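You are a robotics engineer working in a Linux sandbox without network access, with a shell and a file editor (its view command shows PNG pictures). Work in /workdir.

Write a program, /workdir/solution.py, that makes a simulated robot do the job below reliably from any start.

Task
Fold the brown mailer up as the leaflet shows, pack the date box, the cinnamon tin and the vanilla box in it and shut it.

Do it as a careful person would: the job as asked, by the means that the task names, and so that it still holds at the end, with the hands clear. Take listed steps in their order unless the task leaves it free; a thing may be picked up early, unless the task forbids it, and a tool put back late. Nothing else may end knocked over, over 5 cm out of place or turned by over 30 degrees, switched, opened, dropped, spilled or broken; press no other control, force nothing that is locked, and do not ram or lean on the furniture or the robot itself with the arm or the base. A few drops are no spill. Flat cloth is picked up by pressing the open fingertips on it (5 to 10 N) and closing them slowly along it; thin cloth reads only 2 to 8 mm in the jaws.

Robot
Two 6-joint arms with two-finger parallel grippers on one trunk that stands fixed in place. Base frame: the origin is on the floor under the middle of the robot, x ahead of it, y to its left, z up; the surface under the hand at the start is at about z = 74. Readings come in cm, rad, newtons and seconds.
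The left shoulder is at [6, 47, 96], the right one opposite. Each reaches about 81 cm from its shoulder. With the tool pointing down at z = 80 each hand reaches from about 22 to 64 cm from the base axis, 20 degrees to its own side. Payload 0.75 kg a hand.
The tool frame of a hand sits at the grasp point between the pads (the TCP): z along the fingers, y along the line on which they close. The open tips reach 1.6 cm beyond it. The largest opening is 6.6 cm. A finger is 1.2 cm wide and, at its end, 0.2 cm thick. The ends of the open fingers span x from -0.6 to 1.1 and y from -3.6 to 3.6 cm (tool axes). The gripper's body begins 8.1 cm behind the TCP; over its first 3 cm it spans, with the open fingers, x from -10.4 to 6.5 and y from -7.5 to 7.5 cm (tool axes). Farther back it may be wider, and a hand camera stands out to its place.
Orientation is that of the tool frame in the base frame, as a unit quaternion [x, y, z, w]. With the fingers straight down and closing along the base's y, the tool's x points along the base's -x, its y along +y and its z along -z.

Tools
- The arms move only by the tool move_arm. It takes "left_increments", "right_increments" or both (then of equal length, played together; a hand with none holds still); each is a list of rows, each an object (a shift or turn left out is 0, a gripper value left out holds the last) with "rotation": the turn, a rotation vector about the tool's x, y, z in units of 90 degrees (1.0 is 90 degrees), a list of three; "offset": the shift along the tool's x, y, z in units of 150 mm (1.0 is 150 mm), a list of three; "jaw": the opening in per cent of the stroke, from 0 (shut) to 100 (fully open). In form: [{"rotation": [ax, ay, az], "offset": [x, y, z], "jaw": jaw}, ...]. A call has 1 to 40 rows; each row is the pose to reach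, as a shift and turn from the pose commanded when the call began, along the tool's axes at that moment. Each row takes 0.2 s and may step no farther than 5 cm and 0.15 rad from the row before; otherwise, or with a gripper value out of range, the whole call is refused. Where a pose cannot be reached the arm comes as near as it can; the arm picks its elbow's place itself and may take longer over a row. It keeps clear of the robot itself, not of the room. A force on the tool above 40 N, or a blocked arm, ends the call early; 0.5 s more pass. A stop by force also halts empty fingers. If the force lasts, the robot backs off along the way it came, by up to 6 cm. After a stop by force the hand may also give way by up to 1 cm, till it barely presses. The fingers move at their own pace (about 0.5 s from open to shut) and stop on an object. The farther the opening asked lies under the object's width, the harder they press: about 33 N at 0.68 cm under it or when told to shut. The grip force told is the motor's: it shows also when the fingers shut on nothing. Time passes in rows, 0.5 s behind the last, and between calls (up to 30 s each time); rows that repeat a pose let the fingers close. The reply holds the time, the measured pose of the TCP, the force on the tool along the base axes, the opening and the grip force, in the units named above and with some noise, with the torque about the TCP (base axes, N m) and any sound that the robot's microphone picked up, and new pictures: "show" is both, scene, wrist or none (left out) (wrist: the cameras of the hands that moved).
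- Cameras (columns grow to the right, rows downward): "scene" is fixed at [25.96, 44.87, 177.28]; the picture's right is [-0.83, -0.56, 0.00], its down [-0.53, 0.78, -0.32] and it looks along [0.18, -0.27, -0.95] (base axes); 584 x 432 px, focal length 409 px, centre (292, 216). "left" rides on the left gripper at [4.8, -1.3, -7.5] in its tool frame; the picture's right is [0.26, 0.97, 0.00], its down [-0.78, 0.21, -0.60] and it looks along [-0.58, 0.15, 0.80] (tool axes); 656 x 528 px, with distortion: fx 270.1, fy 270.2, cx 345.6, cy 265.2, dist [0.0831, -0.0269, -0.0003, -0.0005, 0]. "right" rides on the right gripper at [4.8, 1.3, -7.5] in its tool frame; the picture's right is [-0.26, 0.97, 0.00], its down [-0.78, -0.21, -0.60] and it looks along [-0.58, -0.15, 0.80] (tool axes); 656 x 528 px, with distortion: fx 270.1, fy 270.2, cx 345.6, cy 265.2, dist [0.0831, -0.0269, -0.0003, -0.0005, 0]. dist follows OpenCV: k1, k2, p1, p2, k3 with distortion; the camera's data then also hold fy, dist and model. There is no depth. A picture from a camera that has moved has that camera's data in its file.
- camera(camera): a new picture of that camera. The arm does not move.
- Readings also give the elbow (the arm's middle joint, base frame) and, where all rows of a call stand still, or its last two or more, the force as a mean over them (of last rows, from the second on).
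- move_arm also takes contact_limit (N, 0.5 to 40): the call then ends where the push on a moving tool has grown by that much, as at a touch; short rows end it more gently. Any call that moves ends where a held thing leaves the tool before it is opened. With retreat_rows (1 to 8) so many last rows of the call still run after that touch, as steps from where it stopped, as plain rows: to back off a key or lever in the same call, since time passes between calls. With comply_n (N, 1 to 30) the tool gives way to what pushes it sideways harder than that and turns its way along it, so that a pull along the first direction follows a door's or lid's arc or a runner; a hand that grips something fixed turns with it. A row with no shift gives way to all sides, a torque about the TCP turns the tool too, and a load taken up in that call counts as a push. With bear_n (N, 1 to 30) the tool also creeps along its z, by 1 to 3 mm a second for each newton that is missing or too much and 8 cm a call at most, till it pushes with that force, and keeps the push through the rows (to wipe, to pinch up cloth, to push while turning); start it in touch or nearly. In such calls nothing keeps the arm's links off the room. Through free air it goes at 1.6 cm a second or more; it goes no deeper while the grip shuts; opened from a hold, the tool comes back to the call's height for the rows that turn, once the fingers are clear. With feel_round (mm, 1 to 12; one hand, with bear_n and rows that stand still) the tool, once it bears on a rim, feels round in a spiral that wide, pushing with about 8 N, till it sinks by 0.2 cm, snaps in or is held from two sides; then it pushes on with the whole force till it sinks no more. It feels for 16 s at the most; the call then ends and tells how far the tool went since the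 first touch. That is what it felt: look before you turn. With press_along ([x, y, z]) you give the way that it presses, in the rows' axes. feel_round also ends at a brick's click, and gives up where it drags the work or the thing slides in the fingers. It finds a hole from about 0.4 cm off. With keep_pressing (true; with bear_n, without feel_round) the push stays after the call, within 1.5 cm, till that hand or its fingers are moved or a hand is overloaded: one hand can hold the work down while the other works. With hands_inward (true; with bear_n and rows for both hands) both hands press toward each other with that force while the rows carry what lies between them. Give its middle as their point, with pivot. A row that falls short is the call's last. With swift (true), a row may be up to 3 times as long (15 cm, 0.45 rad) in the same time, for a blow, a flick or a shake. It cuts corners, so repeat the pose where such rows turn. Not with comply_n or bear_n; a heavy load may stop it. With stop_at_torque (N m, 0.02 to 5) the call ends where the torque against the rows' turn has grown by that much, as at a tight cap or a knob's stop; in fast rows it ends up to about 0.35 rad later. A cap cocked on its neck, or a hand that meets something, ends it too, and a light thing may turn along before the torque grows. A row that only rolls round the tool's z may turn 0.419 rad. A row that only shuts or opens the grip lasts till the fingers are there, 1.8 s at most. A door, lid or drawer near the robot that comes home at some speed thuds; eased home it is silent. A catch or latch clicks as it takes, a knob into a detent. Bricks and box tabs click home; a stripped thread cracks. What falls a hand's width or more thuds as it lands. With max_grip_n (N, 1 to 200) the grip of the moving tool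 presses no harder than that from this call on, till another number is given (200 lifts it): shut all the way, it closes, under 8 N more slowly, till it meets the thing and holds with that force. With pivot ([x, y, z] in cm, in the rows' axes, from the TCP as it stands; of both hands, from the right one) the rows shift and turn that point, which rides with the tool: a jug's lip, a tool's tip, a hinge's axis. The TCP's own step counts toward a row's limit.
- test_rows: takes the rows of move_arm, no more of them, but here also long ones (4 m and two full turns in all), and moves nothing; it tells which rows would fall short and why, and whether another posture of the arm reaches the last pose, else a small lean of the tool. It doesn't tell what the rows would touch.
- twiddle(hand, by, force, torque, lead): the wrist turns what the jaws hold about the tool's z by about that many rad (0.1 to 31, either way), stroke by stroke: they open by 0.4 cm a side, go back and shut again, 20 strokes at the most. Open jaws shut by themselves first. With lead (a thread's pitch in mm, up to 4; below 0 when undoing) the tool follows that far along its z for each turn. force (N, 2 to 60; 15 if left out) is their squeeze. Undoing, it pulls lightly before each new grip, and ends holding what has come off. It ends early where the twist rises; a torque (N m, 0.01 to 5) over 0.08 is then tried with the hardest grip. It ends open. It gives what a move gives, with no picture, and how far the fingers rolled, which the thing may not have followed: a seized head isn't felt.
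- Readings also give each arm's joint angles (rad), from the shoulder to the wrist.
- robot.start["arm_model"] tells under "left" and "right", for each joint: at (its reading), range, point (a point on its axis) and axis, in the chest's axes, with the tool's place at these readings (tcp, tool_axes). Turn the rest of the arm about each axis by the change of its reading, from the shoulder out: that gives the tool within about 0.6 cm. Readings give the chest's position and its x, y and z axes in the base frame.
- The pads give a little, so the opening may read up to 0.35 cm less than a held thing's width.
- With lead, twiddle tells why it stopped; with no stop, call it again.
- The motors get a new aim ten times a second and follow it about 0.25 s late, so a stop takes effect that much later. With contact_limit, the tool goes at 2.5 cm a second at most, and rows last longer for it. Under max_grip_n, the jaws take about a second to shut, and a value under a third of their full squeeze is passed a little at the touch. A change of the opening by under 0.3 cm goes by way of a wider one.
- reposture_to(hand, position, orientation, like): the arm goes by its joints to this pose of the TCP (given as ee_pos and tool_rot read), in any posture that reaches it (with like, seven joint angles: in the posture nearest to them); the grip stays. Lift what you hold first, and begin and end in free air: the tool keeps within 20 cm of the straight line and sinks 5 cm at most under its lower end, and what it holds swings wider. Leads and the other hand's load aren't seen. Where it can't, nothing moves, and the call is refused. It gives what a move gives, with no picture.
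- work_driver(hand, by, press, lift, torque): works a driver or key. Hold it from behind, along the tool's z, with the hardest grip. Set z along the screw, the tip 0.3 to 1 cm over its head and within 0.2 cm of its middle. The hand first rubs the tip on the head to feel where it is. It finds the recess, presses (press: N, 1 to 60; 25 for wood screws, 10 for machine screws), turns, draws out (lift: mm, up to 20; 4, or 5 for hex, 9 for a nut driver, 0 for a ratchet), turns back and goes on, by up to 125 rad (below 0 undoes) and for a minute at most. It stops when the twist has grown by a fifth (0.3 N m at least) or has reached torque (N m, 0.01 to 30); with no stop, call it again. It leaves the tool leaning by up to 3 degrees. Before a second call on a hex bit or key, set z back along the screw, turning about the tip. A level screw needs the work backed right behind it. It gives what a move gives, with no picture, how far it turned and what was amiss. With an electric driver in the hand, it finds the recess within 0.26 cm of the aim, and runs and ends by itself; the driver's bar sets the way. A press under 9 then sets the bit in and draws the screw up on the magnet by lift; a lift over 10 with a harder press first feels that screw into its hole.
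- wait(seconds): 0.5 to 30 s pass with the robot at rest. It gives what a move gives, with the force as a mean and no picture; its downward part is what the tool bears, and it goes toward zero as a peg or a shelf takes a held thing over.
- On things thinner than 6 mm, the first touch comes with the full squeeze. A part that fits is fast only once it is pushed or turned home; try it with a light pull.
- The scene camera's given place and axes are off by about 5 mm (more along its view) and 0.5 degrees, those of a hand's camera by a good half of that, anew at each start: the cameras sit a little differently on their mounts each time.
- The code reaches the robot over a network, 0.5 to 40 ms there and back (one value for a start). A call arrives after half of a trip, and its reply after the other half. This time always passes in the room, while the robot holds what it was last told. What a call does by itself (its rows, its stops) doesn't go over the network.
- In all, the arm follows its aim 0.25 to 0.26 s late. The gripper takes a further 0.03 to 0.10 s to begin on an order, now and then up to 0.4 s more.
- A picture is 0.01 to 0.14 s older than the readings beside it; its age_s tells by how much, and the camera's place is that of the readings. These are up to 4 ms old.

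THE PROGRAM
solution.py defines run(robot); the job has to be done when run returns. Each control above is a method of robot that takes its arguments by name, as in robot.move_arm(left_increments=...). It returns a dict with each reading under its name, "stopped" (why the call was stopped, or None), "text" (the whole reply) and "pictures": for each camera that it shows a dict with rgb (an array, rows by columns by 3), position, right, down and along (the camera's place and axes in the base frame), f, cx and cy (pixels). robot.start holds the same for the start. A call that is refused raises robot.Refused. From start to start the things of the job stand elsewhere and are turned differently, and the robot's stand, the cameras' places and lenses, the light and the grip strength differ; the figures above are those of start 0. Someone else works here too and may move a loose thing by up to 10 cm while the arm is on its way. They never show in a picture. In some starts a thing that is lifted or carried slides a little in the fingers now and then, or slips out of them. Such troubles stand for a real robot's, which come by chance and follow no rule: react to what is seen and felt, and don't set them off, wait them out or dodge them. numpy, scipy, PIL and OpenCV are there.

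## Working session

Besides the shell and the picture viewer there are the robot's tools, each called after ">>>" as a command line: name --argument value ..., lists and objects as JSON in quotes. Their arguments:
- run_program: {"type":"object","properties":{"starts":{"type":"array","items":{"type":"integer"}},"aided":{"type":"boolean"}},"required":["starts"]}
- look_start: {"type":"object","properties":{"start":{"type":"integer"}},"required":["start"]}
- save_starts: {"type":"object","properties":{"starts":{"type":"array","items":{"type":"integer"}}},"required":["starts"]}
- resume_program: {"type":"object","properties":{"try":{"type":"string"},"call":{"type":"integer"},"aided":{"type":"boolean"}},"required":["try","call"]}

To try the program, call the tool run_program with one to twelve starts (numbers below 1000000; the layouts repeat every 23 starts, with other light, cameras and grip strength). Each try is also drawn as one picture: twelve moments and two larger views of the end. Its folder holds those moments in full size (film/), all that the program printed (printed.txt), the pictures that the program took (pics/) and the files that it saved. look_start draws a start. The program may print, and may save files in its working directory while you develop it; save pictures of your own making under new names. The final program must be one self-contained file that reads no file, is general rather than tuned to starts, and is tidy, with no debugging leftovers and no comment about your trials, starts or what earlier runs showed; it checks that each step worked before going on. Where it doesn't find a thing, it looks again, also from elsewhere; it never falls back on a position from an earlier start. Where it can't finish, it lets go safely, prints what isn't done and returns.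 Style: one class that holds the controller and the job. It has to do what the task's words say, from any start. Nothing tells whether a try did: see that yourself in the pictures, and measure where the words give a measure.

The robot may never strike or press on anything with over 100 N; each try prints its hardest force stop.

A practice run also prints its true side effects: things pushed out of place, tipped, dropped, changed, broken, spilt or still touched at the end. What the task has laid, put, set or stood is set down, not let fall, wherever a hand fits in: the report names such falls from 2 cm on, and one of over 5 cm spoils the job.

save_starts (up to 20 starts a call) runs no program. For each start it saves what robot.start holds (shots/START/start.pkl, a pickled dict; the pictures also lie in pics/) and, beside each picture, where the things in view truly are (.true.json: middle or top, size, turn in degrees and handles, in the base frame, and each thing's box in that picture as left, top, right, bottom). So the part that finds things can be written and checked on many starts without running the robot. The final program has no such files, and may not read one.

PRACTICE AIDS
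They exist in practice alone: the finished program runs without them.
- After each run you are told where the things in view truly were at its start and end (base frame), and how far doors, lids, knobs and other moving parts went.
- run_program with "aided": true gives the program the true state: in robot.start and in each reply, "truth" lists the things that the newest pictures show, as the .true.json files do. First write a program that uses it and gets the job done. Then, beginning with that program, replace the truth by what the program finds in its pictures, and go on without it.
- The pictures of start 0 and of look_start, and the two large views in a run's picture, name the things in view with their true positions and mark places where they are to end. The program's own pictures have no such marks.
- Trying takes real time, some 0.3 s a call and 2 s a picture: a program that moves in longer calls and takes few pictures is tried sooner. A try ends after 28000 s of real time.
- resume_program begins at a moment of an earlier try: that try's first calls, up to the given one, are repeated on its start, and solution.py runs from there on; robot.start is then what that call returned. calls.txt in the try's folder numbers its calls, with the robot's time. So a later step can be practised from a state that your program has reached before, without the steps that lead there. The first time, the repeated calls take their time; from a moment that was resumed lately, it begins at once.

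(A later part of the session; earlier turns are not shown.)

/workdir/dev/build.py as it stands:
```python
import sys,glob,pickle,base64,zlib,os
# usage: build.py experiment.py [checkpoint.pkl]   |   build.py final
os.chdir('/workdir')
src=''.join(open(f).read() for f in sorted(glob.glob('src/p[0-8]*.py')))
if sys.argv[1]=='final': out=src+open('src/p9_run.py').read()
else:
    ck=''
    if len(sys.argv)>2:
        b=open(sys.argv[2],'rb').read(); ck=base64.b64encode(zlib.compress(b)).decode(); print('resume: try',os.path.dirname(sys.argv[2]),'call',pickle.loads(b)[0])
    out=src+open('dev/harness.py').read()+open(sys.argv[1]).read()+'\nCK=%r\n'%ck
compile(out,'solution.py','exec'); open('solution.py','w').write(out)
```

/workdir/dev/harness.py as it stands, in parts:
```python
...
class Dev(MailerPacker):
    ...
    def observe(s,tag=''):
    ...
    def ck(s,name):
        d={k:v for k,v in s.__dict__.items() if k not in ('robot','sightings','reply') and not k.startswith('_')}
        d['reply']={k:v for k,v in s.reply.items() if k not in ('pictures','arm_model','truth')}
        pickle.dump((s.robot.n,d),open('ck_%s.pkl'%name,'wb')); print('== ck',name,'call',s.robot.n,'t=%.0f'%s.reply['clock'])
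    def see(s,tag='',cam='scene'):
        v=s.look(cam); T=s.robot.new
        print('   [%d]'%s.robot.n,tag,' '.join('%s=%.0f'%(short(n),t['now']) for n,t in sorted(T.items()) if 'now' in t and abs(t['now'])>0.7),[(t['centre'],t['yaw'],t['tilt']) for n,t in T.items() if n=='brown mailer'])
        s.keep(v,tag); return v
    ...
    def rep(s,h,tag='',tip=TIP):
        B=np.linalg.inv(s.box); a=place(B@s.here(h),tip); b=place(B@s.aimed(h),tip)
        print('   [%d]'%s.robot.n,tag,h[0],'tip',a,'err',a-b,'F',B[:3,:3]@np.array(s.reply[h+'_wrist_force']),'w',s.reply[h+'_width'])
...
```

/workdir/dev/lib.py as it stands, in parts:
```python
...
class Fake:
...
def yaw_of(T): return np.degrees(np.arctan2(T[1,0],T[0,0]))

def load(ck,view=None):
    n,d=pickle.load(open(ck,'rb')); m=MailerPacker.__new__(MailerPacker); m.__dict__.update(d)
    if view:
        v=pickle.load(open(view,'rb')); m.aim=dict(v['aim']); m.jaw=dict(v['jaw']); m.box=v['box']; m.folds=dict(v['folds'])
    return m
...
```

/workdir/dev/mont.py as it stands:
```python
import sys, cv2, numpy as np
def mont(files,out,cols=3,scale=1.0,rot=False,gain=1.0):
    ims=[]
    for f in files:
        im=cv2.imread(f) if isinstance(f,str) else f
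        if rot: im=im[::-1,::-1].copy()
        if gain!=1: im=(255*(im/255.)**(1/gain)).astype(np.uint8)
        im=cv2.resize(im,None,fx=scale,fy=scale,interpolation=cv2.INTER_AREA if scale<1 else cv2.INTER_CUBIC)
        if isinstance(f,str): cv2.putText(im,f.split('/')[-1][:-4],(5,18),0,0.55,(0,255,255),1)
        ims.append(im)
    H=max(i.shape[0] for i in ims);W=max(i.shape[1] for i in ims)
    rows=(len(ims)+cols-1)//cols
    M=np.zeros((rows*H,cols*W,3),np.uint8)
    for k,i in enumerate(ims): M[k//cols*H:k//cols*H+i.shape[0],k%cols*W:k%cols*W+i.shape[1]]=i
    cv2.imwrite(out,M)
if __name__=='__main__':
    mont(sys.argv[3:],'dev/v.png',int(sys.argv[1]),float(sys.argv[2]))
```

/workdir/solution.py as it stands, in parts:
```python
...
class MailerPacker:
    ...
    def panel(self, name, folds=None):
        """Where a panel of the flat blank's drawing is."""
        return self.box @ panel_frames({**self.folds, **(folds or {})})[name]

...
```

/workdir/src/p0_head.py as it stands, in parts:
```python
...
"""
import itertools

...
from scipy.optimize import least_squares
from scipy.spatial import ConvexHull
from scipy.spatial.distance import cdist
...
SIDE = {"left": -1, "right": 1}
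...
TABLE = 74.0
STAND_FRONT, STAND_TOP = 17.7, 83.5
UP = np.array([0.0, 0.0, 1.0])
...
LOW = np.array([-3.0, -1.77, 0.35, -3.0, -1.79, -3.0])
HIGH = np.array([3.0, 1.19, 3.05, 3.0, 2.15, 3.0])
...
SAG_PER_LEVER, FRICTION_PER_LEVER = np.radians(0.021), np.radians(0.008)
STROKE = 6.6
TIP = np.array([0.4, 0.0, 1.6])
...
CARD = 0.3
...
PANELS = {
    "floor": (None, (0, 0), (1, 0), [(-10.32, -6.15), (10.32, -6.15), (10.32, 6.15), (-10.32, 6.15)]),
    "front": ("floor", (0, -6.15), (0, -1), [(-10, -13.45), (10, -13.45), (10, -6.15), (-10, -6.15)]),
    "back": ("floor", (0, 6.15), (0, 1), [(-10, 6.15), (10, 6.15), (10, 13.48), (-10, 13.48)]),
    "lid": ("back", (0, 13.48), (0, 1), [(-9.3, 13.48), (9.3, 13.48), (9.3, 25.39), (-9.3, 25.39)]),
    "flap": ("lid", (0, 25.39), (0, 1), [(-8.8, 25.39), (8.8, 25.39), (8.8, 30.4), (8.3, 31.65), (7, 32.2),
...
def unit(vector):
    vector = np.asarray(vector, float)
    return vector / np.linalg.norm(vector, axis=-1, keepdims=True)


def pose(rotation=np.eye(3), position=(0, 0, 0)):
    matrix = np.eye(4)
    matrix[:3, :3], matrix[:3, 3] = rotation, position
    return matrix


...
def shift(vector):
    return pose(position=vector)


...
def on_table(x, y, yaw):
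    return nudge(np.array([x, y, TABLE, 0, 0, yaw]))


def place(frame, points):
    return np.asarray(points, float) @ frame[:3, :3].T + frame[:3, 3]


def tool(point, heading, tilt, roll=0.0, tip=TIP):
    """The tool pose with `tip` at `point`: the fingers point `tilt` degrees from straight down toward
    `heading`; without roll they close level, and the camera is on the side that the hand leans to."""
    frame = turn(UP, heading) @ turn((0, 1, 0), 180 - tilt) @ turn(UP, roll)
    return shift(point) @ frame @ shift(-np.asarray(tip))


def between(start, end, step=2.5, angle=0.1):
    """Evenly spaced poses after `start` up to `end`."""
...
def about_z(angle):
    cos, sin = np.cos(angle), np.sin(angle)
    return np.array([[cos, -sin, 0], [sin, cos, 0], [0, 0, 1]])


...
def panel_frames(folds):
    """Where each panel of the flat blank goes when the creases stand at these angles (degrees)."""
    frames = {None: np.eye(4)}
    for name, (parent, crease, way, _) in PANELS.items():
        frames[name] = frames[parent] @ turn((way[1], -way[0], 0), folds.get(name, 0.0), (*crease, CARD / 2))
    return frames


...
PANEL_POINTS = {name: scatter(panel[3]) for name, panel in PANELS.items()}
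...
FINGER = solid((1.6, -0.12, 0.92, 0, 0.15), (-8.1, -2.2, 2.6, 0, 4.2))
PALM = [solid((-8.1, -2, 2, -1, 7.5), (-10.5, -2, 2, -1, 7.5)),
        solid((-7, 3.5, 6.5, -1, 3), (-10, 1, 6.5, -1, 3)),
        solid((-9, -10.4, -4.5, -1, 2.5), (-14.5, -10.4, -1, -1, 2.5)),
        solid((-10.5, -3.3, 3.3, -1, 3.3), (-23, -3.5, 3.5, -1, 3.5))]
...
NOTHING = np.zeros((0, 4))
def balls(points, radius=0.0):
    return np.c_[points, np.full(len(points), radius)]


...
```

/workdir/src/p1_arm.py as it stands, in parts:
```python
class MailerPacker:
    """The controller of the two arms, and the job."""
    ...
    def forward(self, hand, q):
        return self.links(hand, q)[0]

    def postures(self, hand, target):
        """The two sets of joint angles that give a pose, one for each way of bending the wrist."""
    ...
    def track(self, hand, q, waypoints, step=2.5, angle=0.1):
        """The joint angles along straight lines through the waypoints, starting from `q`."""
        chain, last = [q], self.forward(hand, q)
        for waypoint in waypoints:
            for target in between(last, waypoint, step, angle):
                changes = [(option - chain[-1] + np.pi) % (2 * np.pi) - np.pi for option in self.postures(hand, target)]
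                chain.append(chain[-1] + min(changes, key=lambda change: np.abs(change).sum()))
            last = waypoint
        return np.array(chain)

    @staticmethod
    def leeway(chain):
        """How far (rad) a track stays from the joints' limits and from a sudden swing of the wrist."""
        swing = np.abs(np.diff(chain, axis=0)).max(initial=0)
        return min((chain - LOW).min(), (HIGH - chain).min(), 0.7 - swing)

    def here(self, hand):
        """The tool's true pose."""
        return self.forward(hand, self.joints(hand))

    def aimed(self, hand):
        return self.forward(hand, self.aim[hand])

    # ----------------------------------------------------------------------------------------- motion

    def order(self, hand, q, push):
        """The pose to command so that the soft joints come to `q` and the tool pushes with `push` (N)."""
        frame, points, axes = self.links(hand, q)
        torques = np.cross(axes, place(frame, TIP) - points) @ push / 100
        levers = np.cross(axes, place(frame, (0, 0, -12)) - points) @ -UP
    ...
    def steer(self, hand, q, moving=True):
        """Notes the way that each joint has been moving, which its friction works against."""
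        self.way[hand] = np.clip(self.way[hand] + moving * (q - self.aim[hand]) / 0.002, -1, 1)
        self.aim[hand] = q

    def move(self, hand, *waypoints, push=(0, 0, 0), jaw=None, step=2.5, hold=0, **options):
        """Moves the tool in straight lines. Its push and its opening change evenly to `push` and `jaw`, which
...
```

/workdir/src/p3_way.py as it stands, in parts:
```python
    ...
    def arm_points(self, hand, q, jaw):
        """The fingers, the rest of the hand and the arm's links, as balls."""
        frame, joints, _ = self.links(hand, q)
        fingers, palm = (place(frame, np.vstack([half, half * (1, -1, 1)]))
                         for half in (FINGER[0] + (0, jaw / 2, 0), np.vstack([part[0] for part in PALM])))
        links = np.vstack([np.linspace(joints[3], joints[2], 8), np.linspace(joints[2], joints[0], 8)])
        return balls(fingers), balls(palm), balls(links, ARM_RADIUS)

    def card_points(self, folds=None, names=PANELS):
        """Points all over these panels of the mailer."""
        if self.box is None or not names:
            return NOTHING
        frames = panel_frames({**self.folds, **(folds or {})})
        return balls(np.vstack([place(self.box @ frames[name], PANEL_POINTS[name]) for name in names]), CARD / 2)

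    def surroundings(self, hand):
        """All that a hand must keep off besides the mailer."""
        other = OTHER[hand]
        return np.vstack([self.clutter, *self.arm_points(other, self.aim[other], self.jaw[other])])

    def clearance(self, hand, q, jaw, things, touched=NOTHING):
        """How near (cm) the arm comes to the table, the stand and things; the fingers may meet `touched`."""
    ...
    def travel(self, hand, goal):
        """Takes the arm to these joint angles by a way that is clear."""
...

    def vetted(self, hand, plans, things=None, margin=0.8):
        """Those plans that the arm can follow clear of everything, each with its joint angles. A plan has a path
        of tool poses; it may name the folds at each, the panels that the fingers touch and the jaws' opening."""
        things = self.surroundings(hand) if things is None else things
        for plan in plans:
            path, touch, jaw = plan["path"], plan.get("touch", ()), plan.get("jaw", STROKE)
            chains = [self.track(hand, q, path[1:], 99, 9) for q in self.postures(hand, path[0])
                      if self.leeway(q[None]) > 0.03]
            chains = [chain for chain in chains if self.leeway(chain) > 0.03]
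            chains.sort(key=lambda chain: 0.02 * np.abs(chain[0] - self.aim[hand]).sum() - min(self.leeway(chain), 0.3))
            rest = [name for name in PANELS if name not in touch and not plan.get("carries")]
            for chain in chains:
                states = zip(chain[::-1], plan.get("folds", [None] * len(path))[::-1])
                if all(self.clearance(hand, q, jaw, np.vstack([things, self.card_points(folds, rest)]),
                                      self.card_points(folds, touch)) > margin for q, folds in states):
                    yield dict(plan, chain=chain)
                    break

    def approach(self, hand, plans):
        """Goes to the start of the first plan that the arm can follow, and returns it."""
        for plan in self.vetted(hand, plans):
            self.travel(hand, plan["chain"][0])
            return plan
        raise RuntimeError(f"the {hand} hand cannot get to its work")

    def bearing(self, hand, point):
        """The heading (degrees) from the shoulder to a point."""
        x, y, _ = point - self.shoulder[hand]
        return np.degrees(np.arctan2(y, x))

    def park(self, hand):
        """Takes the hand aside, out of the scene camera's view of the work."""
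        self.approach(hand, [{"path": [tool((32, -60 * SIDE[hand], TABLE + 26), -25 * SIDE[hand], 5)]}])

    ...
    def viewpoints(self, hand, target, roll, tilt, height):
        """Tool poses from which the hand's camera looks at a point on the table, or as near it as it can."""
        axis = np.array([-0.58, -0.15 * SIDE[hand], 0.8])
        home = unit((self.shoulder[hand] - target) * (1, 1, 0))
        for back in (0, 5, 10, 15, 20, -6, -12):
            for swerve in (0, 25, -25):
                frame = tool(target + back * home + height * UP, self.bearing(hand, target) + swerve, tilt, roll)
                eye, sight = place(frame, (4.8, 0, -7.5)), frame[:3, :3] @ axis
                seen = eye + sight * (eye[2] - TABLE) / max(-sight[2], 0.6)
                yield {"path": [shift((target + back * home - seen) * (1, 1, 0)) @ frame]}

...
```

```bash
cd /workdir
python3 - <<'EOF'
s=open('src/p3_way.py').read()
a=s.index('    def card_points'); b=s.index('    def surroundings')
s=s[:a]+'''    def panel(self, name, state={}):
        """Where a panel of the blank's drawing is. A state may name other folds and another place of the box."""
        return state.get("box", self.box) @ panel_frames({**self.folds, **state})[name]

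    def card_points(self, state={}, names=PANELS):
        """Points all over these panels of the mailer."""
        if self.box is None or not names:
            return NOTHING
        box, frames = state.get("box", self.box), panel_frames({**self.folds, **state})
        return balls(np.vstack([place(box @ frames[name], PANEL_POINTS[name]) for name in names]), CARD / 2)

    def assume(self, state):
        self.box = state.get("box", self.box)
        self.folds = {name: state.get(name, angle) for name, angle in self.folds.items()}

    @contextlib.contextmanager
    def imagining(self, state):
        before = dict(self.folds, box=self.box)
        self.assume(state)
        try:
            yield
        finally:
            self.assume(before)

'''+s[b:]
a=s.index('    def vetted'); b=s.index('    def approach')
s=s[:a]+'''    def card_gap(self, state, things):
        """How near (cm) the mailer comes to the stand and to things."""
        points = self.card_points(state)[:, :3]
        stand = np.hypot(np.maximum(points[:, 0] - STAND_FRONT, 0),
                         np.maximum(np.maximum(points[:, 2] - STAND_TOP, STAND_BOTTOM - points[:, 2]), 0))
        gaps = cKDTree(points).query(things[:, :3], distance_upper_bound=12)[0] - things[:, 3]
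        return min(stand.min(), gaps.min(initial=9))

    def vetted(self, hand, plans, things=None, margin=0.8):
        """Those plans that the arm can follow clear of everything, each with its joint angles. A plan has steps:
        a tool pose, an opening and the mailer's state. It names the panels that the fingers touch, and may say
        that it goes on from given joint angles or that it moves the mailer."""
        things = self.surroundings(hand) if things is None else things
        for plan in plans:
            path, jaws, states = zip(*plan["steps"])
            touch = plan.get("touch", ())
            rest = [name for name in PANELS if name not in touch]
            if "from" in plan:
                chains = [self.track(hand, plan["from"], path, 99, 9)[1:]]
            else:
                chains = [self.track(hand, q, path[1:], 99, 9) for q in self.postures(hand, path[0])
                          if self.leeway(q[None]) > 0.03]
            chains = [chain for chain in chains if self.leeway(chain) > 0.03]
            chains.sort(key=lambda chain: 0.02 * np.abs(chain[0] - self.aim[hand]).sum() - min(self.leeway(chain), 0.3))
            for chain in chains:
                if all(self.clearance(hand, q, jaw, np.vstack([things, self.card_points(state, rest)]),
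                                      self.card_points(state, touch)) > margin
                       and ("box" not in state or self.card_gap(state, things) > 1.2)
                       for q, jaw, state in list(zip(chain, jaws, states))[::-1]):
                    yield dict(plan, chain=chain, path=path)
                    break

'''+s[b:]
s=s.replace('''[{"path": [tool((32, -60 * SIDE[hand], TABLE + 26), -25 * SIDE[hand], 5)]}]''','''[self.stay_at(tool((32, -60 * SIDE[hand], TABLE + 26), -25 * SIDE[hand], 5))]''')
s=s.replace('''yield {"path": [shift((target + back * home - seen) * (1, 1, 0)) @ frame]}''','''yield self.stay_at(shift((target + back * home - seen) * (1, 1, 0)) @ frame)''')
s=s.replace('''    def bearing(self''','''    @staticmethod
    def stay_at(frame):
        return {"steps": [(frame, STROKE, {})]}

    def follow(self, hand, steps, **options):
        """Takes the tool through steps of a plan."""
        path, jaws, states = zip(*steps)
        stopped = self.move(hand, *path, jaw=jaws, **options)
        self.assume(states[-1])
        return stopped

    def bearing(self''')
open('src/p3_way.py','w').write(s)
s=open('src/p0_head.py').read()
s=s.replace("import itertools","import contextlib\nimport itertools").replace("import ConvexHull","import ConvexHull, cKDTree").replace("STAND_FRONT, STAND_TOP = 17.7, 83.5","STAND_FRONT, STAND_BOTTOM, STAND_TOP = 17.7, 77.1, 83.5")
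open('src/p0_head.py','w').write(s)
EOF
cat > src/p5_fold.py <<'EOF'

    # ---------------------------------------------------------------------------------------- holding down

    def felt(self, hand):
        return np.array(self.reply[f"{hand}_wrist_force"])

    def bear(self, hand, force):
        """Presses down until the tool feels this force."""
        for _ in range(12):
            missing = force - self.felt(hand)[2]
            if abs(missing) < 1 + force / 10:
                return
            self.move(hand, push=self.push[hand] - np.clip(0.6 * missing, -10, 6) * UP, hold=1)

    def touch_down(self, hand, plan, force):
        """Lowers the fingertips along a plan's first steps on to what lies there, and presses on it."""
        self.travel(hand, plan["chain"][0])
        self.move(hand, plan["path"][1], jaw=STROKE)
        self.move(hand, shift(0.05 * UP) @ plan["path"][2], step=0.5, hold=1)
        self.bear(hand, force)

    def give_way(self, hand, tip=TIP):
        """Takes the place where a fingertip has got to as the aim."""
        gap = place(self.here(hand), tip) - place(self.aimed(hand), tip)
        self.steer(hand, self.track(hand, self.aim[hand], [shift(gap) @ self.aimed(hand)])[-1], False)

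    def lift_off(self, hand):
        """Takes the pressing fingertips off."""
        self.move(hand)
        self.move(hand, shift(6 * UP) @ self.aimed(hand))

    def lies_flat(self, name):
        return name is None or abs(self.folds[name]) < 4 and self.lies_flat(PANELS[name][0])

    def press_plans(self, hand, spots):
        """Ways to set the open fingertips on spots (u, v) of panels that lie flat, the most upright first."""
        for tilt, spot, swerve, roll in itertools.product(range(0, 46, 9), spots, (0, 20, -20, 40, -40), (0, 180)):
            point = place(self.box, (*spot, CARD))
            heading, corner = self.bearing(hand, point) + swerve, TIP + (0.5 - roll / 180, 0, 0)
            yield {"steps": [(tool(point + height * UP, heading, tilt, roll, corner), STROKE, {}) for height in (6, 1, 0)],
                   "touch": [name for name in PANELS if self.lies_flat(name)]}

    def swept(self, hand, plan):
        """All the room that a hand and the mailer take up during a plan."""
        parts = [part for q, (_, jaw, _) in zip(plan["chain"], plan["steps"]) for part in self.arm_points(hand, q, jaw)]
        return np.vstack(parts + [self.card_points(state, self.moved_by(state)) for _, _, state in plan["steps"]])

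    @staticmethod
    def moved_by(state):
        """The panels that move with these creases."""
        names = []
        for name, (parent, *_) in PANELS.items():
            if name in state or parent in names:
                names.append(name)
        return names

    # ---------------------------------------------------------------------------------------- ploughing

    def plough_plans(self, name, contacts):
        """Ways to lift a flat panel by pushing the rear fingertip against its edge: friction carries it.
        A contact is a point of the edge and the heading of the push, both on the blank."""
        for (u, v, heading), tilt, roll in itertools.product(contacts, (15, 5), (90, -90)):
            tip, along = TIP - (0, np.sign(roll) * STROKE / 2, 0), about_z(np.radians(heading))[:, 0]
            facing = self.box @ tool((0, 0, 0), heading, tilt, roll)
            states = [{name: angle} for angle in (0, 0, 0, *range(0, 43, 7))]
            points = [place(self.box, (u, v, height) - 0.7 * along) for height in (4.5, 0.9, 0.05)]
            points += [place(self.panel(name, state), (u, v, 0.1)) for state in states[3:]]
            yield {"steps": [(pose(facing[:3, :3], point) @ shift(-tip), STROKE, state)
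                             for point, state in zip(points, states)],
                   "touch": [name], "tip": tip, "spots": list(self.spots_along((u, v), along[:2])),
                   "ways": [self.panel(name, state)[:3, :3] @ along for state in states[3:]]}

    def spots_along(self, start, way):
        """Spots well inside flat panels on a line over the blank, the farthest first."""
        flat = [np.float32(PANELS[name][3]) for name in PANELS if self.lies_flat(name)]
        for distance in range(48, 17, -3):
            spot = start + distance * way
            if all(any(cv2.pointPolygonTest(shape, tuple(spot + gap), True) > -0.4 for shape in flat)
                   for gap in ((0, 0), (3, 0), (0, 3), (-3, 0), (0, -3))):
                yield spot

    def plough(self, hand, plan, force):
        """Follows a plough plan while the other hand holds the blank. Returns how high the edge came."""
        path, tip, ways = plan["path"], plan["tip"], plan["ways"]
        self.touch_down(hand, plan, 4)
        down = self.push[hand][2] + 2
        for _ in range(8):
            self.give_way(hand, tip)
            self.move(hand, push=7 * ways[0] + down * UP, hold=1)
            if -self.felt(hand) @ ways[0] > max(self.felt(hand)[2], 0) + 3.5:
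                break
            down += np.clip(0.5 * (self.felt(hand)[2] - 2), -1.5, 5)
        push, height = force, 0.0
        self.move(hand, push=push * ways[0] + (down + 1) * UP, hold=1)
        self.give_way(hand, tip)
        offset = shift(place(self.aimed(hand), tip) - place(path[3], tip))
        for waypoint, way in zip(path[4:], ways[1:]):
            push = min(push + 0.6 * (force + self.felt(hand) @ way), force + 8)
            self.move(hand, offset @ waypoint, push=push * way, step=0.3)
            if -self.felt(hand) @ way < 6:
                break
            height = place(self.here(hand), tip)[2] - TABLE
        else:
            self.move(hand, push=(0, 0, 0), step=1.0)
        self.move(hand, shift(-2.5 * ways[0] + UP) @ self.aimed(hand), step=1.5)
        return height

    # ------------------------------------------------------------------------------ scooping and pinching

    @staticmethod
    def pinch_pose(point, heading, roll):
        """The tool's pose on the blank's drawing when it pinches the card with its fingertips at a point."""
        return tool((*point, CARD / 2), heading, 90, roll)

    def scoop_steps(self, name, pinch, depth, state):
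        """Slips the lower finger under a panel's raised edge and lifts the panel till it lies along the finger."""
        under = self.panel(name, state) @ shift((STROKE - CARD) / 2 * UP) @ pinch
        tip = TIP - (0, np.sign(under[2, 1]) * STROKE / 2, 0)
        edge = place(self.panel(name) @ pinch, TIP - (0, 0, depth))
        edge[2] = max(edge[2] - 1.45, TABLE + 0.45)
        inward = unit(under[:3, 2] * (1, 1, 0))
        points = [edge - 3.5 * inward + 5 * UP, edge - 1.8 * inward, edge + 0.9 * inward]
        return [(pose(under[:3, :3], point) @ shift(-tip), STROKE, {}) for point in points] + [(under, STROKE, state)]

    def held_steps(self, name, pinch, states):
        return [(self.panel(name, state) @ pinch, 0, state) for state in states]

    def let_go(self, hand, opening=2.5, back=6):
        """Opens a pinch and draws the fingers off."""
        self.move(hand, jaw=opening, hold=1)
        self.move(hand, self.aimed(hand) @ shift((0, 0, -back)), step=1.5)

    def carry_states(self, start, goal):
        """The box sliding and turning from one place on the table to another."""
        return [{"box": box} for box in between(start, goal, 3.0, 0.15)]

    # ------------------------------------------------------------------------------ the front and back walls

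    def wall_plans(self, wall):
        """Ways to scoop up the wall's left ear, pinch it and turn the wall up past upright."""
        ear, sign = f"left {wall} ear", 1 if wall == "back" else -1
        for angle, (v, skew), last, roll in itertools.product((45, 55), ((11.2, 30), (11.5, 38), (11.2, 24)), (10, 20),
                                                              (90, -90)):
            along = about_z(np.radians(-sign * skew))[:2, 0]
            pinch = self.pinch_pose((-15.75, sign * v) + 3.5 * along, -sign * skew, roll)
            states = [{wall: OVERBEND * part, ear: np.interp(part, (0, 0.7), (angle, last))}
                      for part in np.linspace(0, 1, 10)]
            yield {"steps": self.scoop_steps(ear, pinch, 3.5, states[0]) + self.held_steps(ear, pinch, states),
                   "touch": [ear, wall], "pinch": pinch}

    def plan_wall(self, wall):
        """Plans for holding the blank down, lifting the wall's left ear and raising the wall by it."""
        ear, sign = f"left {wall} ear", 1 if wall == "back" else -1
        contacts = [(-15.75, sign * v, -sign * heading) for v, heading in ((9.2, 15), (10, 25), (11.5, 35), (9.2, 0))]
        contacts += [(-14.6, sign * 12.4, -sign * heading) for heading in (45, 58, 70)]
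        with self.imagining({ear: 17}):
            raising = next(self.vetted("left", self.wall_plans(wall), self.clutter), None)
        if raising is None:
            return None
        for plough in self.vetted("left", self.plough_plans(ear, contacts), self.clutter):
            scoop = dict(raising, steps=raising["steps"][:5])
            room = np.vstack([self.clutter, self.swept("left", plough), self.swept("left", scoop)])
            for holding in self.vetted("right", self.press_plans("right", plough["spots"]), room, 1.2):
                return holding, plough, raising
        return None
EOF
sed -i 's/^STROKE = 6.6/STROKE = 6.6\nOVERBEND = 110/' src/p0_head.py
cat >> dev/lib.py <<'EOF'
def why(m,hand,plans,things=None,n=12):
    things=m.surroundings(hand) if things is None else things
    k=0
    for plan in plans:
        path,jaws,states=zip(*plan['steps']); touch=plan.get('touch',()); rest=[x for x in PANELS if x not in touch]
        for q in ([plan['from']] if 'from' in plan else m.postures(hand,path[0])):
            ch=m.track(hand,q,path,99,9)[1:]; lw=m.leeway(ch)
            if lw<-0.15: continue
            c=[m.clearance(hand,q,j,np.vstack([things,m.card_points(f,rest)]),m.card_points(f,touch)) for q,j,f in zip(ch,jaws,states)]
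            print('z',path[-1][:3,2],'lee %.2f'%lw,'clear',np.round(c,1)); k+=1
        if k>=n: break
def layout(i):
    f=Fake(i); m=MailerPacker(f); t=f.truth; b=t.get('brown mailer') or t.get('brown mailer inside')
    m.box=on_table(*b['centre'][:2],np.radians(b['yaw'])); b=t.get('goods board')
    if b is None:
        c=t['cinnamon tin']; b=dict(centre=c['centre'],yaw=c['yaw'])
    g=np.array([(x,y,1.6) for x in np.linspace(-9.5,9.5,11) for y in np.linspace(-12.5,12.5,13)]+[(x,y,3.2) for x in np.linspace(-6,6,7) for y in np.linspace(-10.5,10.5,11)])
    m.clutter=balls(place(on_table(*b['centre'][:2],np.radians(b['yaw'])),g)); return m
def where(B): return '(%.0f %.0f %.0f)'%(*B[:2,3],yaw_of(B))
EOF
python3 - <<'EOF'
exec(open('/workdir/dev/lib.py').read())
m=layout(0)
with m.imagining({'left back ear':17}): why(m,'left',m.wall_plans('back'),m.clutter,8)
for i in range(23):
    m=layout(i); t=time.process_time(); r=m.plan_wall('back')
    print(i,where(m.box),r and ('hold',place(np.linalg.inv(m.box)@r[0]['path'][-1],TIP)[:2].round(),'tilt %.0f'%np.degrees(np.arccos(-r[0]['path'][-1][2,2])),'lee %.2f'%m.leeway(r[2]['chain'])),'%.1fs'%(time.process_time()-t))
EOF
```

```text
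z [ 0.3  -0.86 -0.42] lee 0.17 clear [ 5.8  2.9  2.9  2.4  2.1  1.9  1.7  1.6  1.5  0.8 -0.3 -0.6 -1.3 -2.4]
z [ 0.3  -0.86 -0.42] lee -0.10 clear [6.  2.6 2.6 2.4 1.9 2.2 2.2 2.  1.8 1.6 1.5 1.5 1.2 0.5]
z [ 0.44 -0.82 -0.37] lee 0.17 clear [ 5.8  2.9  2.9  2.4  2.1  1.9  1.8  1.7  1.6  1.5  0.6 -0.3 -1.7 -3.4]
z [ 0.44 -0.82 -0.37] lee -0.10 clear [ 6.   2.6  2.6  2.4  1.9  2.3  2.2  2.2  2.   1.9  1.7  1.7  1.  -0.2]
z [ 0.33 -0.78 -0.53] lee 0.04 clear [ 5.7  2.2  2.   2.8  1.4  1.1  0.9  0.8  0.6  0.5  0.4  0.4  0.4 -0.6]
z [ 0.45 -0.75 -0.49] lee 0.04 clear [ 5.7  2.2  2.   2.8  1.4  1.2  1.1  0.9  0.8  0.7  0.6  0.6  0.2 -1.6]
z [ 0.27 -0.9  -0.33] lee 0.25 clear [ 5.9  3.2  3.2  2.7  2.5  2.7  2.4  2.1  1.2 -0.3 -1.4 -1.7 -2.5 -3.5]
z [ 0.27 -0.9  -0.33] lee 0.03 clear [ 5.9  3.1  3.1  2.6  2.2  2.7  2.6  2.2  1.7  1.4  1.1  1.1  0.5 -0.2]
0 (35 30 -91) None 0.8s
1 (35 20 -80) None 1.0s
2 (40 23 -66) None 0.9s
3 (28 23 -86) None 0.9s
4 (31 14 -74) None 0.8s
5 (36 29 -66) None 0.6s
6 (40 24 -69) None 0.5s
7 (27 32 -93) None 0.5s
8 (32 18 -90) None 0.6s
9 (38 32 -92) None 0.5s
10 (44 27 -57) None 0.8s
11 (32 25 -60) None 0.8s
12 (34 25 -87) None 0.7s
13 (38 11 -59) None 0.7s
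14 (34 20 -79) None 0.5s
15 (44 28 -32) None 0.6s
16 (34 32 -114) None 0.4s
17 (38 22 -66) None 0.8s
18 (34 29 -57) None 0.6s
19 (38 29 -90) None 0.5s
20 (41 30 -54) None 0.6s
21 (50 31 6) None 0.7s
22 (33 22 -86) None 0.7s
```

```bash
cd /workdir; python3 - <<'EOF'
exec(open('/workdir/dev/lib.py').read())
m=layout(0); m.clutter=NOTHING
def handgap(m,T,jaw,state,touch):
    def gap(o,solids,inner):
        l=(o[:,:3]-T[:3,3])@T[:3,:3]; l[:,1]=np.abs(l[:,1])-inner
        return [((p[:,:3]@l.T+p[:,3:]).max(0)-o[:,3]).min() for _,p in solids]
    h=np.vstack([p[0] for p in PALM]); palm=place(T,np.vstack([h,h*(1,-1,1)]))
    return min(gap(m.card_points(state),PALM,0)+gap(m.card_points(state,[n for n in PANELS if n not in touch]),[FINGER],jaw/2)),palm[:,2].min()-TABLE
for wall,sign in (('back',1),('front',-1)):
  ear=f'left {wall} ear'; R=[]
  for tipu,tipv,skew,last,roll in itertools.product((-13,-12),(9.5,10.5,11.5),(10,20,25,30,35,40,50,60),(0,10,20),(90,-90)):
    pinch=m.pinch_pose((tipu,sign*tipv),-sign*skew,roll)
    g=[handgap(m,m.panel(ear,s)@pinch,0,s,[ear,wall]) for s in [{wall:110*p,ear:np.interp(p,(0,.7),(50,last))} for p in (0,.3,.6,.8,1)]]
    R.append((np.min(g),tipu,tipv,skew,last,roll,np.min(g,0)))
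  R.sort(key=lambda r:-r[0])
  for r in R[:8]+[r for r in R if r[5]!=R[0][5]][:3]: print(wall,*r[1:])
EOF
```

```text
back -13 11.5 30 0 -90 [2.07 3.14]
back -13 11.5 35 10 -90 [2.04 2.66]
back -13 11.5 35 0 -90 [1.97 2.66]
back -12 11.5 30 0 -90 [1.79 2.38]
back -12 11.5 30 10 -90 [1.72 2.38]
back -13 11.5 40 20 -90 [1.61 1.74]
back -13 11.5 35 20 -90 [1.6  2.57]
back -13 11.5 25 0 -90 [1.55 2.37]
back -13 10.5 35 0 90 [0.59 0.78]
back -13 11.5 35 10 90 [0.56 0.67]
back -13 11.5 30 0 90 [1.17 0.51]
front -13 11.5 40 0 -90 [3.13 2.53]
front -13 11.5 35 0 90 [2.4  2.66]
front -13 11.5 35 10 90 [2.23 2.66]
front -13 10.5 40 0 -90 [2.56 2.01]
front -13 11.5 30 0 90 [1.97 3.14]
front -12 11.5 30 0 90 [1.97 2.38]
front -13 10.5 35 0 90 [1.94 2.66]
front -12 10.5 35 0 90 [1.97 1.89]
front -13 11.5 35 0 90 [2.4  2.66]
front -13 11.5 35 10 90 [2.23 2.66]
front -13 11.5 30 0 90 [1.97 3.14]
```

```bash
cd /workdir; python3 - <<'EOF'
s=open('src/p5_fold.py').read()
a=s.index('        for angle, (v, skew), last, roll'); b=s.index('    def plan_wall')
s=s[:a]+'''        for angle, skew in itertools.product((45, 55), (33, 27)):
            pinch = self.pinch_pose((-12.1, sign * 11.1), -sign * skew, -sign * 90)
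            states = [{wall: OVERBEND * part, ear: np.interp(part, (0, 0.7), (angle, 5))} for part in np.linspace(0, 1, 10)]
            yield {"steps": self.scoop_steps(ear, pinch, 2.8, states[0]) + self.held_steps(ear, pinch, states),
                   "touch": [ear, wall], "pinch": pinch}

'''+s[b:]
open('src/p5_fold.py','w').write(s)
EOF
python3 - <<'EOF'
exec(open('/workdir/dev/lib.py').read())
for i in (0,1,7,10,16):
  m=layout(i)
  with m.imagining({'left back ear':17}):
    p=next(m.wall_plans('back')); path=[s[0] for s in p['steps']]
    for q in m.postures('left',path[0]):
        ch=m.track('left',q,path,99,9)[1:]; print(i,np.degrees(ch[[0,4,8,-1]]).round().astype(int).tolist())
print(np.degrees(LOW),np.degrees(HIGH))
for i in range(23):
    m=layout(i); t=time.process_time(); r=m.plan_wall('back')
    print(i,where(m.box),r and ('hold',place(np.linalg.inv(m.box)@r[0]['path'][-1],TIP)[:2].round(),'tilt %.0f'%np.degrees(np.arccos(-r[0]['path'][-1][2,2])),'lee %.2f'%m.leeway(r[2]['chain'])),'%.1fs'%(time.process_time()-t))
EOF
```

```text
0 [[-10, 63, 46, 32, 115, -23], [-8, 60, 65, 31, 99, -30], [-16, 42, 98, 47, 77, -94], [-25, 33, 127, 71, 66, -182]]
0 [[-10, 63, 46, -148, -115, 157], [-8, 60, 65, -149, -99, 150], [-16, 42, 98, -133, -77, 86], [-25, 33, 127, -109, -66, -2]]
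1 [[-5, 48, 77, 40, 93, -21], [-1, 51, 87, 43, 82, -27], [-5, 33, 118, 66, 61, -97], [-5, 29, 146, 109, 59, -198]]
1 [[-5, 48, 77, -140, -93, 159], [-1, 51, 87, -137, -82, 153], [-5, 33, 118, -114, -61, 83], [-5, 29, 146, -71, -59, -18]]
7 [[-13, 48, 76, 26, 103, -35], [-10, 50, 89, 27, 90, -40], [-21, 35, 113, 43, 74, -103], [-35, 30, 138, 63, 66, -191]]
7 [[-13, 48, 76, -154, -103, 145], [-10, 50, 89, -153, -90, 140], [-21, 35, 113, -137, -74, 77], [-35, 30, 138, -117, -66, -11]]
10 [[-21, 46, 81, 44, 88, -18], [-16, 50, 89, 48, 78, -24], [-18, 33, 120, 75, 56, -96], [-12, 29, 148, 126, 59, -199]]
10 [[-21, 46, 81, -136, -88, 162], [-16, 50, 89, -132, -78, 156], [-18, 33, 120, -105, -56, 84], [-12, 29, 148, -54, -59, -19]]
16 [[1, 80, 11, 29, 136, -25], [2, 78, 28, 24, 122, -32], [-7, 53, 73, 37, 94, -92], [-18, 42, 104, 54, 79, -172]]
16 [[1, 80, 11, -151, -136, 155], [2, 78, 28, -156, -122, 148], [-7, 53, 73, -143, -94, 88], [-18, 42, 104, -126, -79, 8]]
[-171.89 -101.41   20.05 -171.89 -102.56 -171.89] [171.89  68.18 174.75 171.89 123.19 171.89]
0 (35 30 -91) None 0.1s
1 (35 20 -80) ('hold', array([22., -1.]), 'tilt 0', 'lee 0.16') 0.2s
2 (40 23 -66) ('hold', array([22., -0.]), 'tilt 18', 'lee 0.21') 0.2s
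3 (28 23 -86) ('hold', array([21., -1.]), 'tilt 0', 'lee 0.18') 0.1s
4 (31 14 -74) ('hold', array([22., -0.]), 'tilt 0', 'lee 0.27') 0.1s
5 (36 29 -66) ('hold', array([22., -1.]), 'tilt 27', 'lee 0.22') 0.3s
6 (40 24 -69) ('hold', array([22., -1.]), 'tilt 18', 'lee 0.17') 0.2s
7 (27 32 -93) ('hold', array([19., -0.]), 'tilt 27', 'lee 0.10') 0.7s
8 (32 18 -90) ('hold', array([21., -1.]), 'tilt 0', 'lee 0.06') 0.3s
9 (38 32 -92) None 0.1s
10 (44 27 -57) ('hold', array([11., -7.]), 'tilt 45', 'lee 0.17') 2.9s
11 (32 25 -60) None 0.1s
12 (34 25 -87) ('hold', array([22., -1.]), 'tilt 0', 'lee 0.12') 0.3s
13 (38 11 -59) ('hold', array([22., -0.]), 'tilt 0', 'lee 0.20') 0.2s
14 (34 20 -79) ('hold', array([22., -1.]), 'tilt 0', 'lee 0.19') 0.2s
15 (44 28 -32) None 0.1s
16 (34 32 -114) None 0.1s
17 (38 22 -66) ('hold', array([22., -0.]), 'tilt 18', 'lee 0.24') 0.4s
18 (34 29 -57) None 0.1s
19 (38 29 -90) None 0.1s
20 (41 30 -54) None 6.1s
21 (50 31 6) None 4.1s
22 (33 22 -86) ('hold', array([22., -1.]), 'tilt 0', 'lee 0.07') 0.1s
```

```bash
cd /workdir; cat > dev/e8.py <<'EOF'
def experiment(m):
    m.clutter=NOTHING; m.observe(); h='left'; E='left back ear'
    holding,plough,raising=m.plan_wall('back')
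    m.touch_down('right',holding,26)
    print('height',m.plough(h,plough,17)); m.observe('ploughed')
    plan=next(m.vetted(h,m.wall_plans('back'),m.clutter)); S=plan['steps']
    m.travel(h,plan['chain'][0]); m.follow(h,S[1:2],step=1.5); m.follow(h,S[2:4],step=0.8); m.see('scooped')
    m.follow(h,S[4:5],step=0.7,hold=2); m.rep(h,'pinched'); m.see(); m.lift_off('right'); m.park('right'); m.pinch=plan['pinch']; m.S=S; m.ck('pinch')
    for a,b in ((5,7),(7,9),(9,11),(11,13),(13,14)):
        m.follow(h,S[a:b],step=1.2,hold=1); m.rep(h,str({k:round(v) for k,v in S[b-1][2].items()})); m.see()
    m.see('',h)
    m.follow(h,m.held_steps(E,m.pinch,[{'back':90}]),step=1.2,hold=1); m.see(); m.ck('back')
    m.let_go(h); m.see(); m.see('',h)
EOF
python3 dev/build.py dev/e8.py runs/011_start1/ck_cal.pkl
```

```text
resume: try runs/011_start1 call 55
```

>>> resume_program --try "runs/011_start1" --call 55 --aided true

```text
start 1: the program ran to its end; ended at 121 s after 53 calls; force stops 0; side effects: none; picture: runs/029_start1/film.png
truly, at the start (base frame, cm): brown mailer middle [34.6, 19.7, 74.1], turned -80.0 degrees; date box middle [52.7, -15.7, 76.4], turned 149.0 degrees; brown mailer inside top [35.0, 19.8, 74.3], turned -80.0 degrees; cinnamon tin middle [48.8, -23.3, 76.4], turned 153.0 degrees; vanilla box middle [45.2, -30.1, 76.4], turned 156.0 degrees; brown mailer right inner wall middle [38.5, -1.8, 74.1], turned to 0.0 degrees (shut 90.0, open 0.0); brown mailer right wall top middle [37.8, 2.0, 74.1], turned to 0.0 degrees (shut 90.0, open 0.0); brown mailer right outer wall middle [37.1, 6.0, 74.1], turned to -0.0 degrees (shut 90.0, open 0.0); brown mailer front wall middle [25.0, 18.0, 74.1], turned to 0.0 degrees (shut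 90.0, open 0.0); brown mailer right front ear middle [27.4, 5.4, 74.1], turned to -0.0 degrees (shut 90.0, open 0.0); goods board middle [49.0, -22.8, 74.8], turned 152.0 degrees; brown mailer back wall middle [44.2, 21.5, 74.1], turned to -0.0 degrees (shut 90.0, open 0.0); brown mailer right back ear middle [46.4, 8.9, 74.1], turned to 0.0 degrees (shut 90.0, open 0.0); brown mailer left front ear middle [22.8, 30.5, 74.1], turned to -0.0 degrees (shut 90.0, open 0.0); brown mailer left outer wall middle [32.1, 33.5, 74.1], turned to 0.0 degrees (shut 90.0, open 0.0); brown mailer left back ear middle [41.8, 34.0, 74.1], turned to 0.0 degrees (shut 90.0, open 0.0)
truly, at the end (base frame, cm): brown mailer middle [34.6, 19.5, 74.2], turned -80.0 degrees; date box middle [52.7, -15.7, 76.4], turned 149.0 degrees; brown mailer inside top [35.0, 19.5, 74.3], turned -80.0 degrees; cinnamon tin middle [48.8, -23.3, 76.4], turned 153.0 degrees; vanilla box middle [45.2, -30.1, 76.4], turned 156.0 degrees; brown mailer left wall top middle [31.3, 37.1, 74.2], turned to -0.0 degrees (shut 90.0, open 0.0); brown mailer left back ear middle [41.8, 33.7, 74.8], turned to 12.7 degrees (shut 90.0, open 0.0); brown mailer left inner wall middle [30.6, 41.0, 74.2], turned to -0.0 degrees (shut 90.0, open 0.0); brown mailer left outer wall middle [32.1, 33.2, 74.2], turned to 0.0 degrees (shut 90.0, open 0.0); brown mailer left lid wing middle [51.6, 34.7, 74.2], turned to 0.0 degrees (shut 90.0, open 0.0); brown mailer left front ear middle [22.8, 30.3, 74.2], turned to 0.0 degrees (shut 90.0, open 0.0); brown mailer back wall middle [44.2, 21.2, 74.2], turned to -0.0 degrees (shut 90.0, open 0.0); brown mailer lid middle [53.7, 23.0, 74.1], turned to 0.0 degrees (shut 90.0, open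 0.0); brown mailer front wall middle [25.0, 17.7, 74.2], turned to 0.0 degrees (shut 90.0, open 0.0); brown mailer tuck flap middle [62.8, 24.6, 74.2], turned to 0.0 degrees (shut 90.0, open 0.0); brown mailer right back ear middle [46.4, 8.6, 74.2], turned to -0.0 degrees (shut 90.0, open 0.0)
truly, parts that move: brown mailer right inner wall turns from 90 (shut) to 0 (open) degrees: 0 at the start, 0 to 0.9 on the way, 0.8 at the end; brown mailer right wall top turns from 90 (shut) to 0 (open) degrees: 0 at the start, -0.9 to 0 on the way, -0.8 at the end; brown mailer right outer wall turns from 90 (shut) to 0 (open) degrees: -0 at the start, -0 to 0.1 on the way, 0.1 at the end; brown mailer front wall turns from 90 (shut) to 0 (open) degrees: 0 at the start, 0 to 0 on the way, 0 at the end; brown mailer right front ear turns from 90 (shut) to 0 (open) degrees: -0 at the start, -0 to -0 on the way, 0 at the end; brown mailer back wall turns from 90 (shut) to 0 (open) degrees: -0 at the start, -0 to -0 on the way, -0 at the end; brown mailer right back ear turns from 90 (shut) to 0 (open) degrees: 0 at the start, 0 to 0 on the way, -0 at the end; brown mailer left front ear turns from 90 (shut) to 0 (open) degrees: -0 at the start, -0 to -0 on the way, 0 at the end
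   [56]   [([34.6, 19.7, 74.1], -80.0, 0)]
height 2.5594851927384354
   [79] ploughed Lbackear=6 Rinner=1 [([34.6, 19.4, 74.2], -80.0, 0)]
   [85] scooped Lbackear=17 Rinner=1 [([34.6, 19.4, 74.2], -80.0, 0)]
   [86] pinched l tip [-11.47  11.08   1.61] err [ 0.02 -0.02 -0.03] F [1.   0.42 0.8 ] w 0.0
   [87]  Lbackear=13 Rinner=1 Rtop=-1 [([34.6, 19.4, 74.2], -80.0, 0)]
== ck pinch call 91 t=108
   [92] {'back': 24, 'left back ear': 32} l tip [-11.84   9.98   2.83] err [-0.06 -0.21 -0.39] F [ 0.98  3.07 -2.1 ] w 0.0
   [93]  Lbackear=13 [([34.6, 19.5, 74.2], -80.0, 0)]
   [94] {'back': 49, 'left back ear': 20} l tip [-11.97   8.73   4.02] err [ 0.01 -0.14 -0.33] F [ 0.01  2.24 -2.9 ] w 0.0
   [95]  Lbackear=13 [([34.6, 19.5, 74.2], -80.0, 0)]
   [96] {'back': 73, 'left back ear': 7} l tip [-12.05   7.25   4.67] err [ 0.03 -0.07 -0.3 ] F [ 0.68  2.52 -1.3 ] w 0.0
   [97]  Lbackear=13 [([34.6, 19.5, 74.2], -80.0, 0)]
   [98] {'back': 98, 'left back ear': 5} l tip [-12.16   5.29   4.84] err [-0.07 -0.01 -0.19] F [-0.4   2.21 -1.7 ] w 0.0
   [99]  Lbackear=13 [([34.6, 19.5, 74.2], -80.0, 0)]
   [100] {'back': 110, 'left back ear': 5} l tip [-12.28   4.31   4.62] err [-0.19  0.03 -0.12] F [-0.41  1.09  1.5 ] w 0.0
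   [101]  Lbackear=13 [([34.6, 19.5, 74.2], -80.0, 0)]
   [102]  Lbackear=13 [([34.6, 19.5, 74.2], -80.0, 0)]
   [104]  Lbackear=13 [([34.6, 19.5, 74.2], -80.0, 0)]
== ck back call 104 t=118
   [107]  Lbackear=13 [([34.6, 19.5, 74.2], -80.0, 0)]
   [108]  Lbackear=13 [([34.6, 19.5, 74.2], -80.0, 0)]
```

```bash
cd /workdir; cat >> dev/lib.py <<'EOF'
def showlog(run,ck,a,b,tip=TIP,hand=None,box=None):
    m=load(ck); B=np.linalg.inv(m.box if box is None else box)
    for n,h,sent,q,w,way,push,aim in pickle.load(open(run+'/log.pkl','rb')):
        if a<=n<=b and hand in (None,h):
            T=B@m.forward(h,q+m.zero[h]); A=B@m.forward(h,aim+m.zero[h])
            print(n,h[0],'tip',place(T,tip),'aim',place(A,tip),'F',(B[:3,:3]@w[:3]).round(1),'push',(B[:3,:3]@push).round(1),'y',T[:3,1].round(1))
EOF
python3 - <<'EOF'
exec(open('/workdir/dev/lib.py').read())
showlog('/workdir/runs/029_start1','/workdir/runs/029_start1/ck_pinch.pkl',63,86,TIP+(0,3.3,0),'left')
EOF
```

```text
68 l tip [-10.55   7.8    2.77] aim [-10.63   7.74   2.61] F [0.2 1.1 1.9] push [0. 0. 0.] y [ 0.9 -0.2  0.3]
69 l tip [-10.57   7.75   1.83] aim [-10.63   7.74   1.81] F [0.  0.1 2.3] push [0. 0. 0.] y [ 0.9 -0.2  0.3]
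70 l tip [-10.58   7.72   1.8 ] aim [-10.63   7.74   1.81] F [-0.2  0.5  4. ] push [ 0.  0. -1.] y [ 0.9 -0.2  0.3]
71 l tip [-9.96  7.22  1.81] aim [-10.59   7.7    1.8 ] F [-5.7  0.9  0.6] push [ 6.8 -1.8  1. ] y [ 0.9 -0.3  0.3]
72 l tip [-9.89  7.2   1.83] aim [-10.59   7.7    1.8 ] F [-13.4   2.8   1.2] push [16.4 -4.3  2. ] y [ 0.9 -0.3  0.3]
73 l tip [-9.56  7.26  2.25] aim [-9.83  7.3   2.51] F [-15.9   7.4  -1.1] push [18.2 -4.8 -2.2] y [ 0.9 -0.2  0.3]
74 l tip [-9.51  7.11  2.81] aim [-9.7  7.3  3.2] F [-16.1   5.4   0. ] push [18.  -4.9 -4.5] y [ 0.9 -0.2  0.3]
75 l tip [-9.29  7.11  3.47] aim [-9.5   7.3   3.87] F [-16.9   4.5   1.6] push [18.  -5.1 -6.9] y [ 0.9 -0.2  0.3]
76 l tip [-9.02  6.95  4.27] aim [-9.21  7.3   4.51] F [-18.    2.1   5.3] push [17.4 -5.2 -9.2] y [ 0.9 -0.3  0.3]
77 l tip [-6.18  4.49  4.5 ] aim [-8.85  7.3   5.11] F [ 0.7 -0.5 -2.3] push [ 15.8  -5.1 -11. ] y [ 0.9 -0.3  0.3]
78 l tip [-11.27   7.78   5.85] aim [-11.27   7.94   6.11] F [ 0.8  2.5 -1.7] push [0. 0. 0.] y [ 0.9 -0.2  0.3]
83 l tip [-15.92  14.     0.42] aim [-15.75  13.84   0.45] F [-2.4  2.   4.4] push [0. 0. 0.] y [-0.7  0.  -0.7]
84 l tip [-14.42  12.69   1.34] aim [-11.59  11.1    1.53] F [-10.2   8.2   0.7] push [0. 0. 0.] y [-0.7 -0.  -0.7]
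86 l tip [-13.81  11.1   -0.72] aim [-13.82  11.1   -0.7 ] F [1.  0.4 0.8] push [0. 0. 0.] y [-0.7  0.  -0.7]
```

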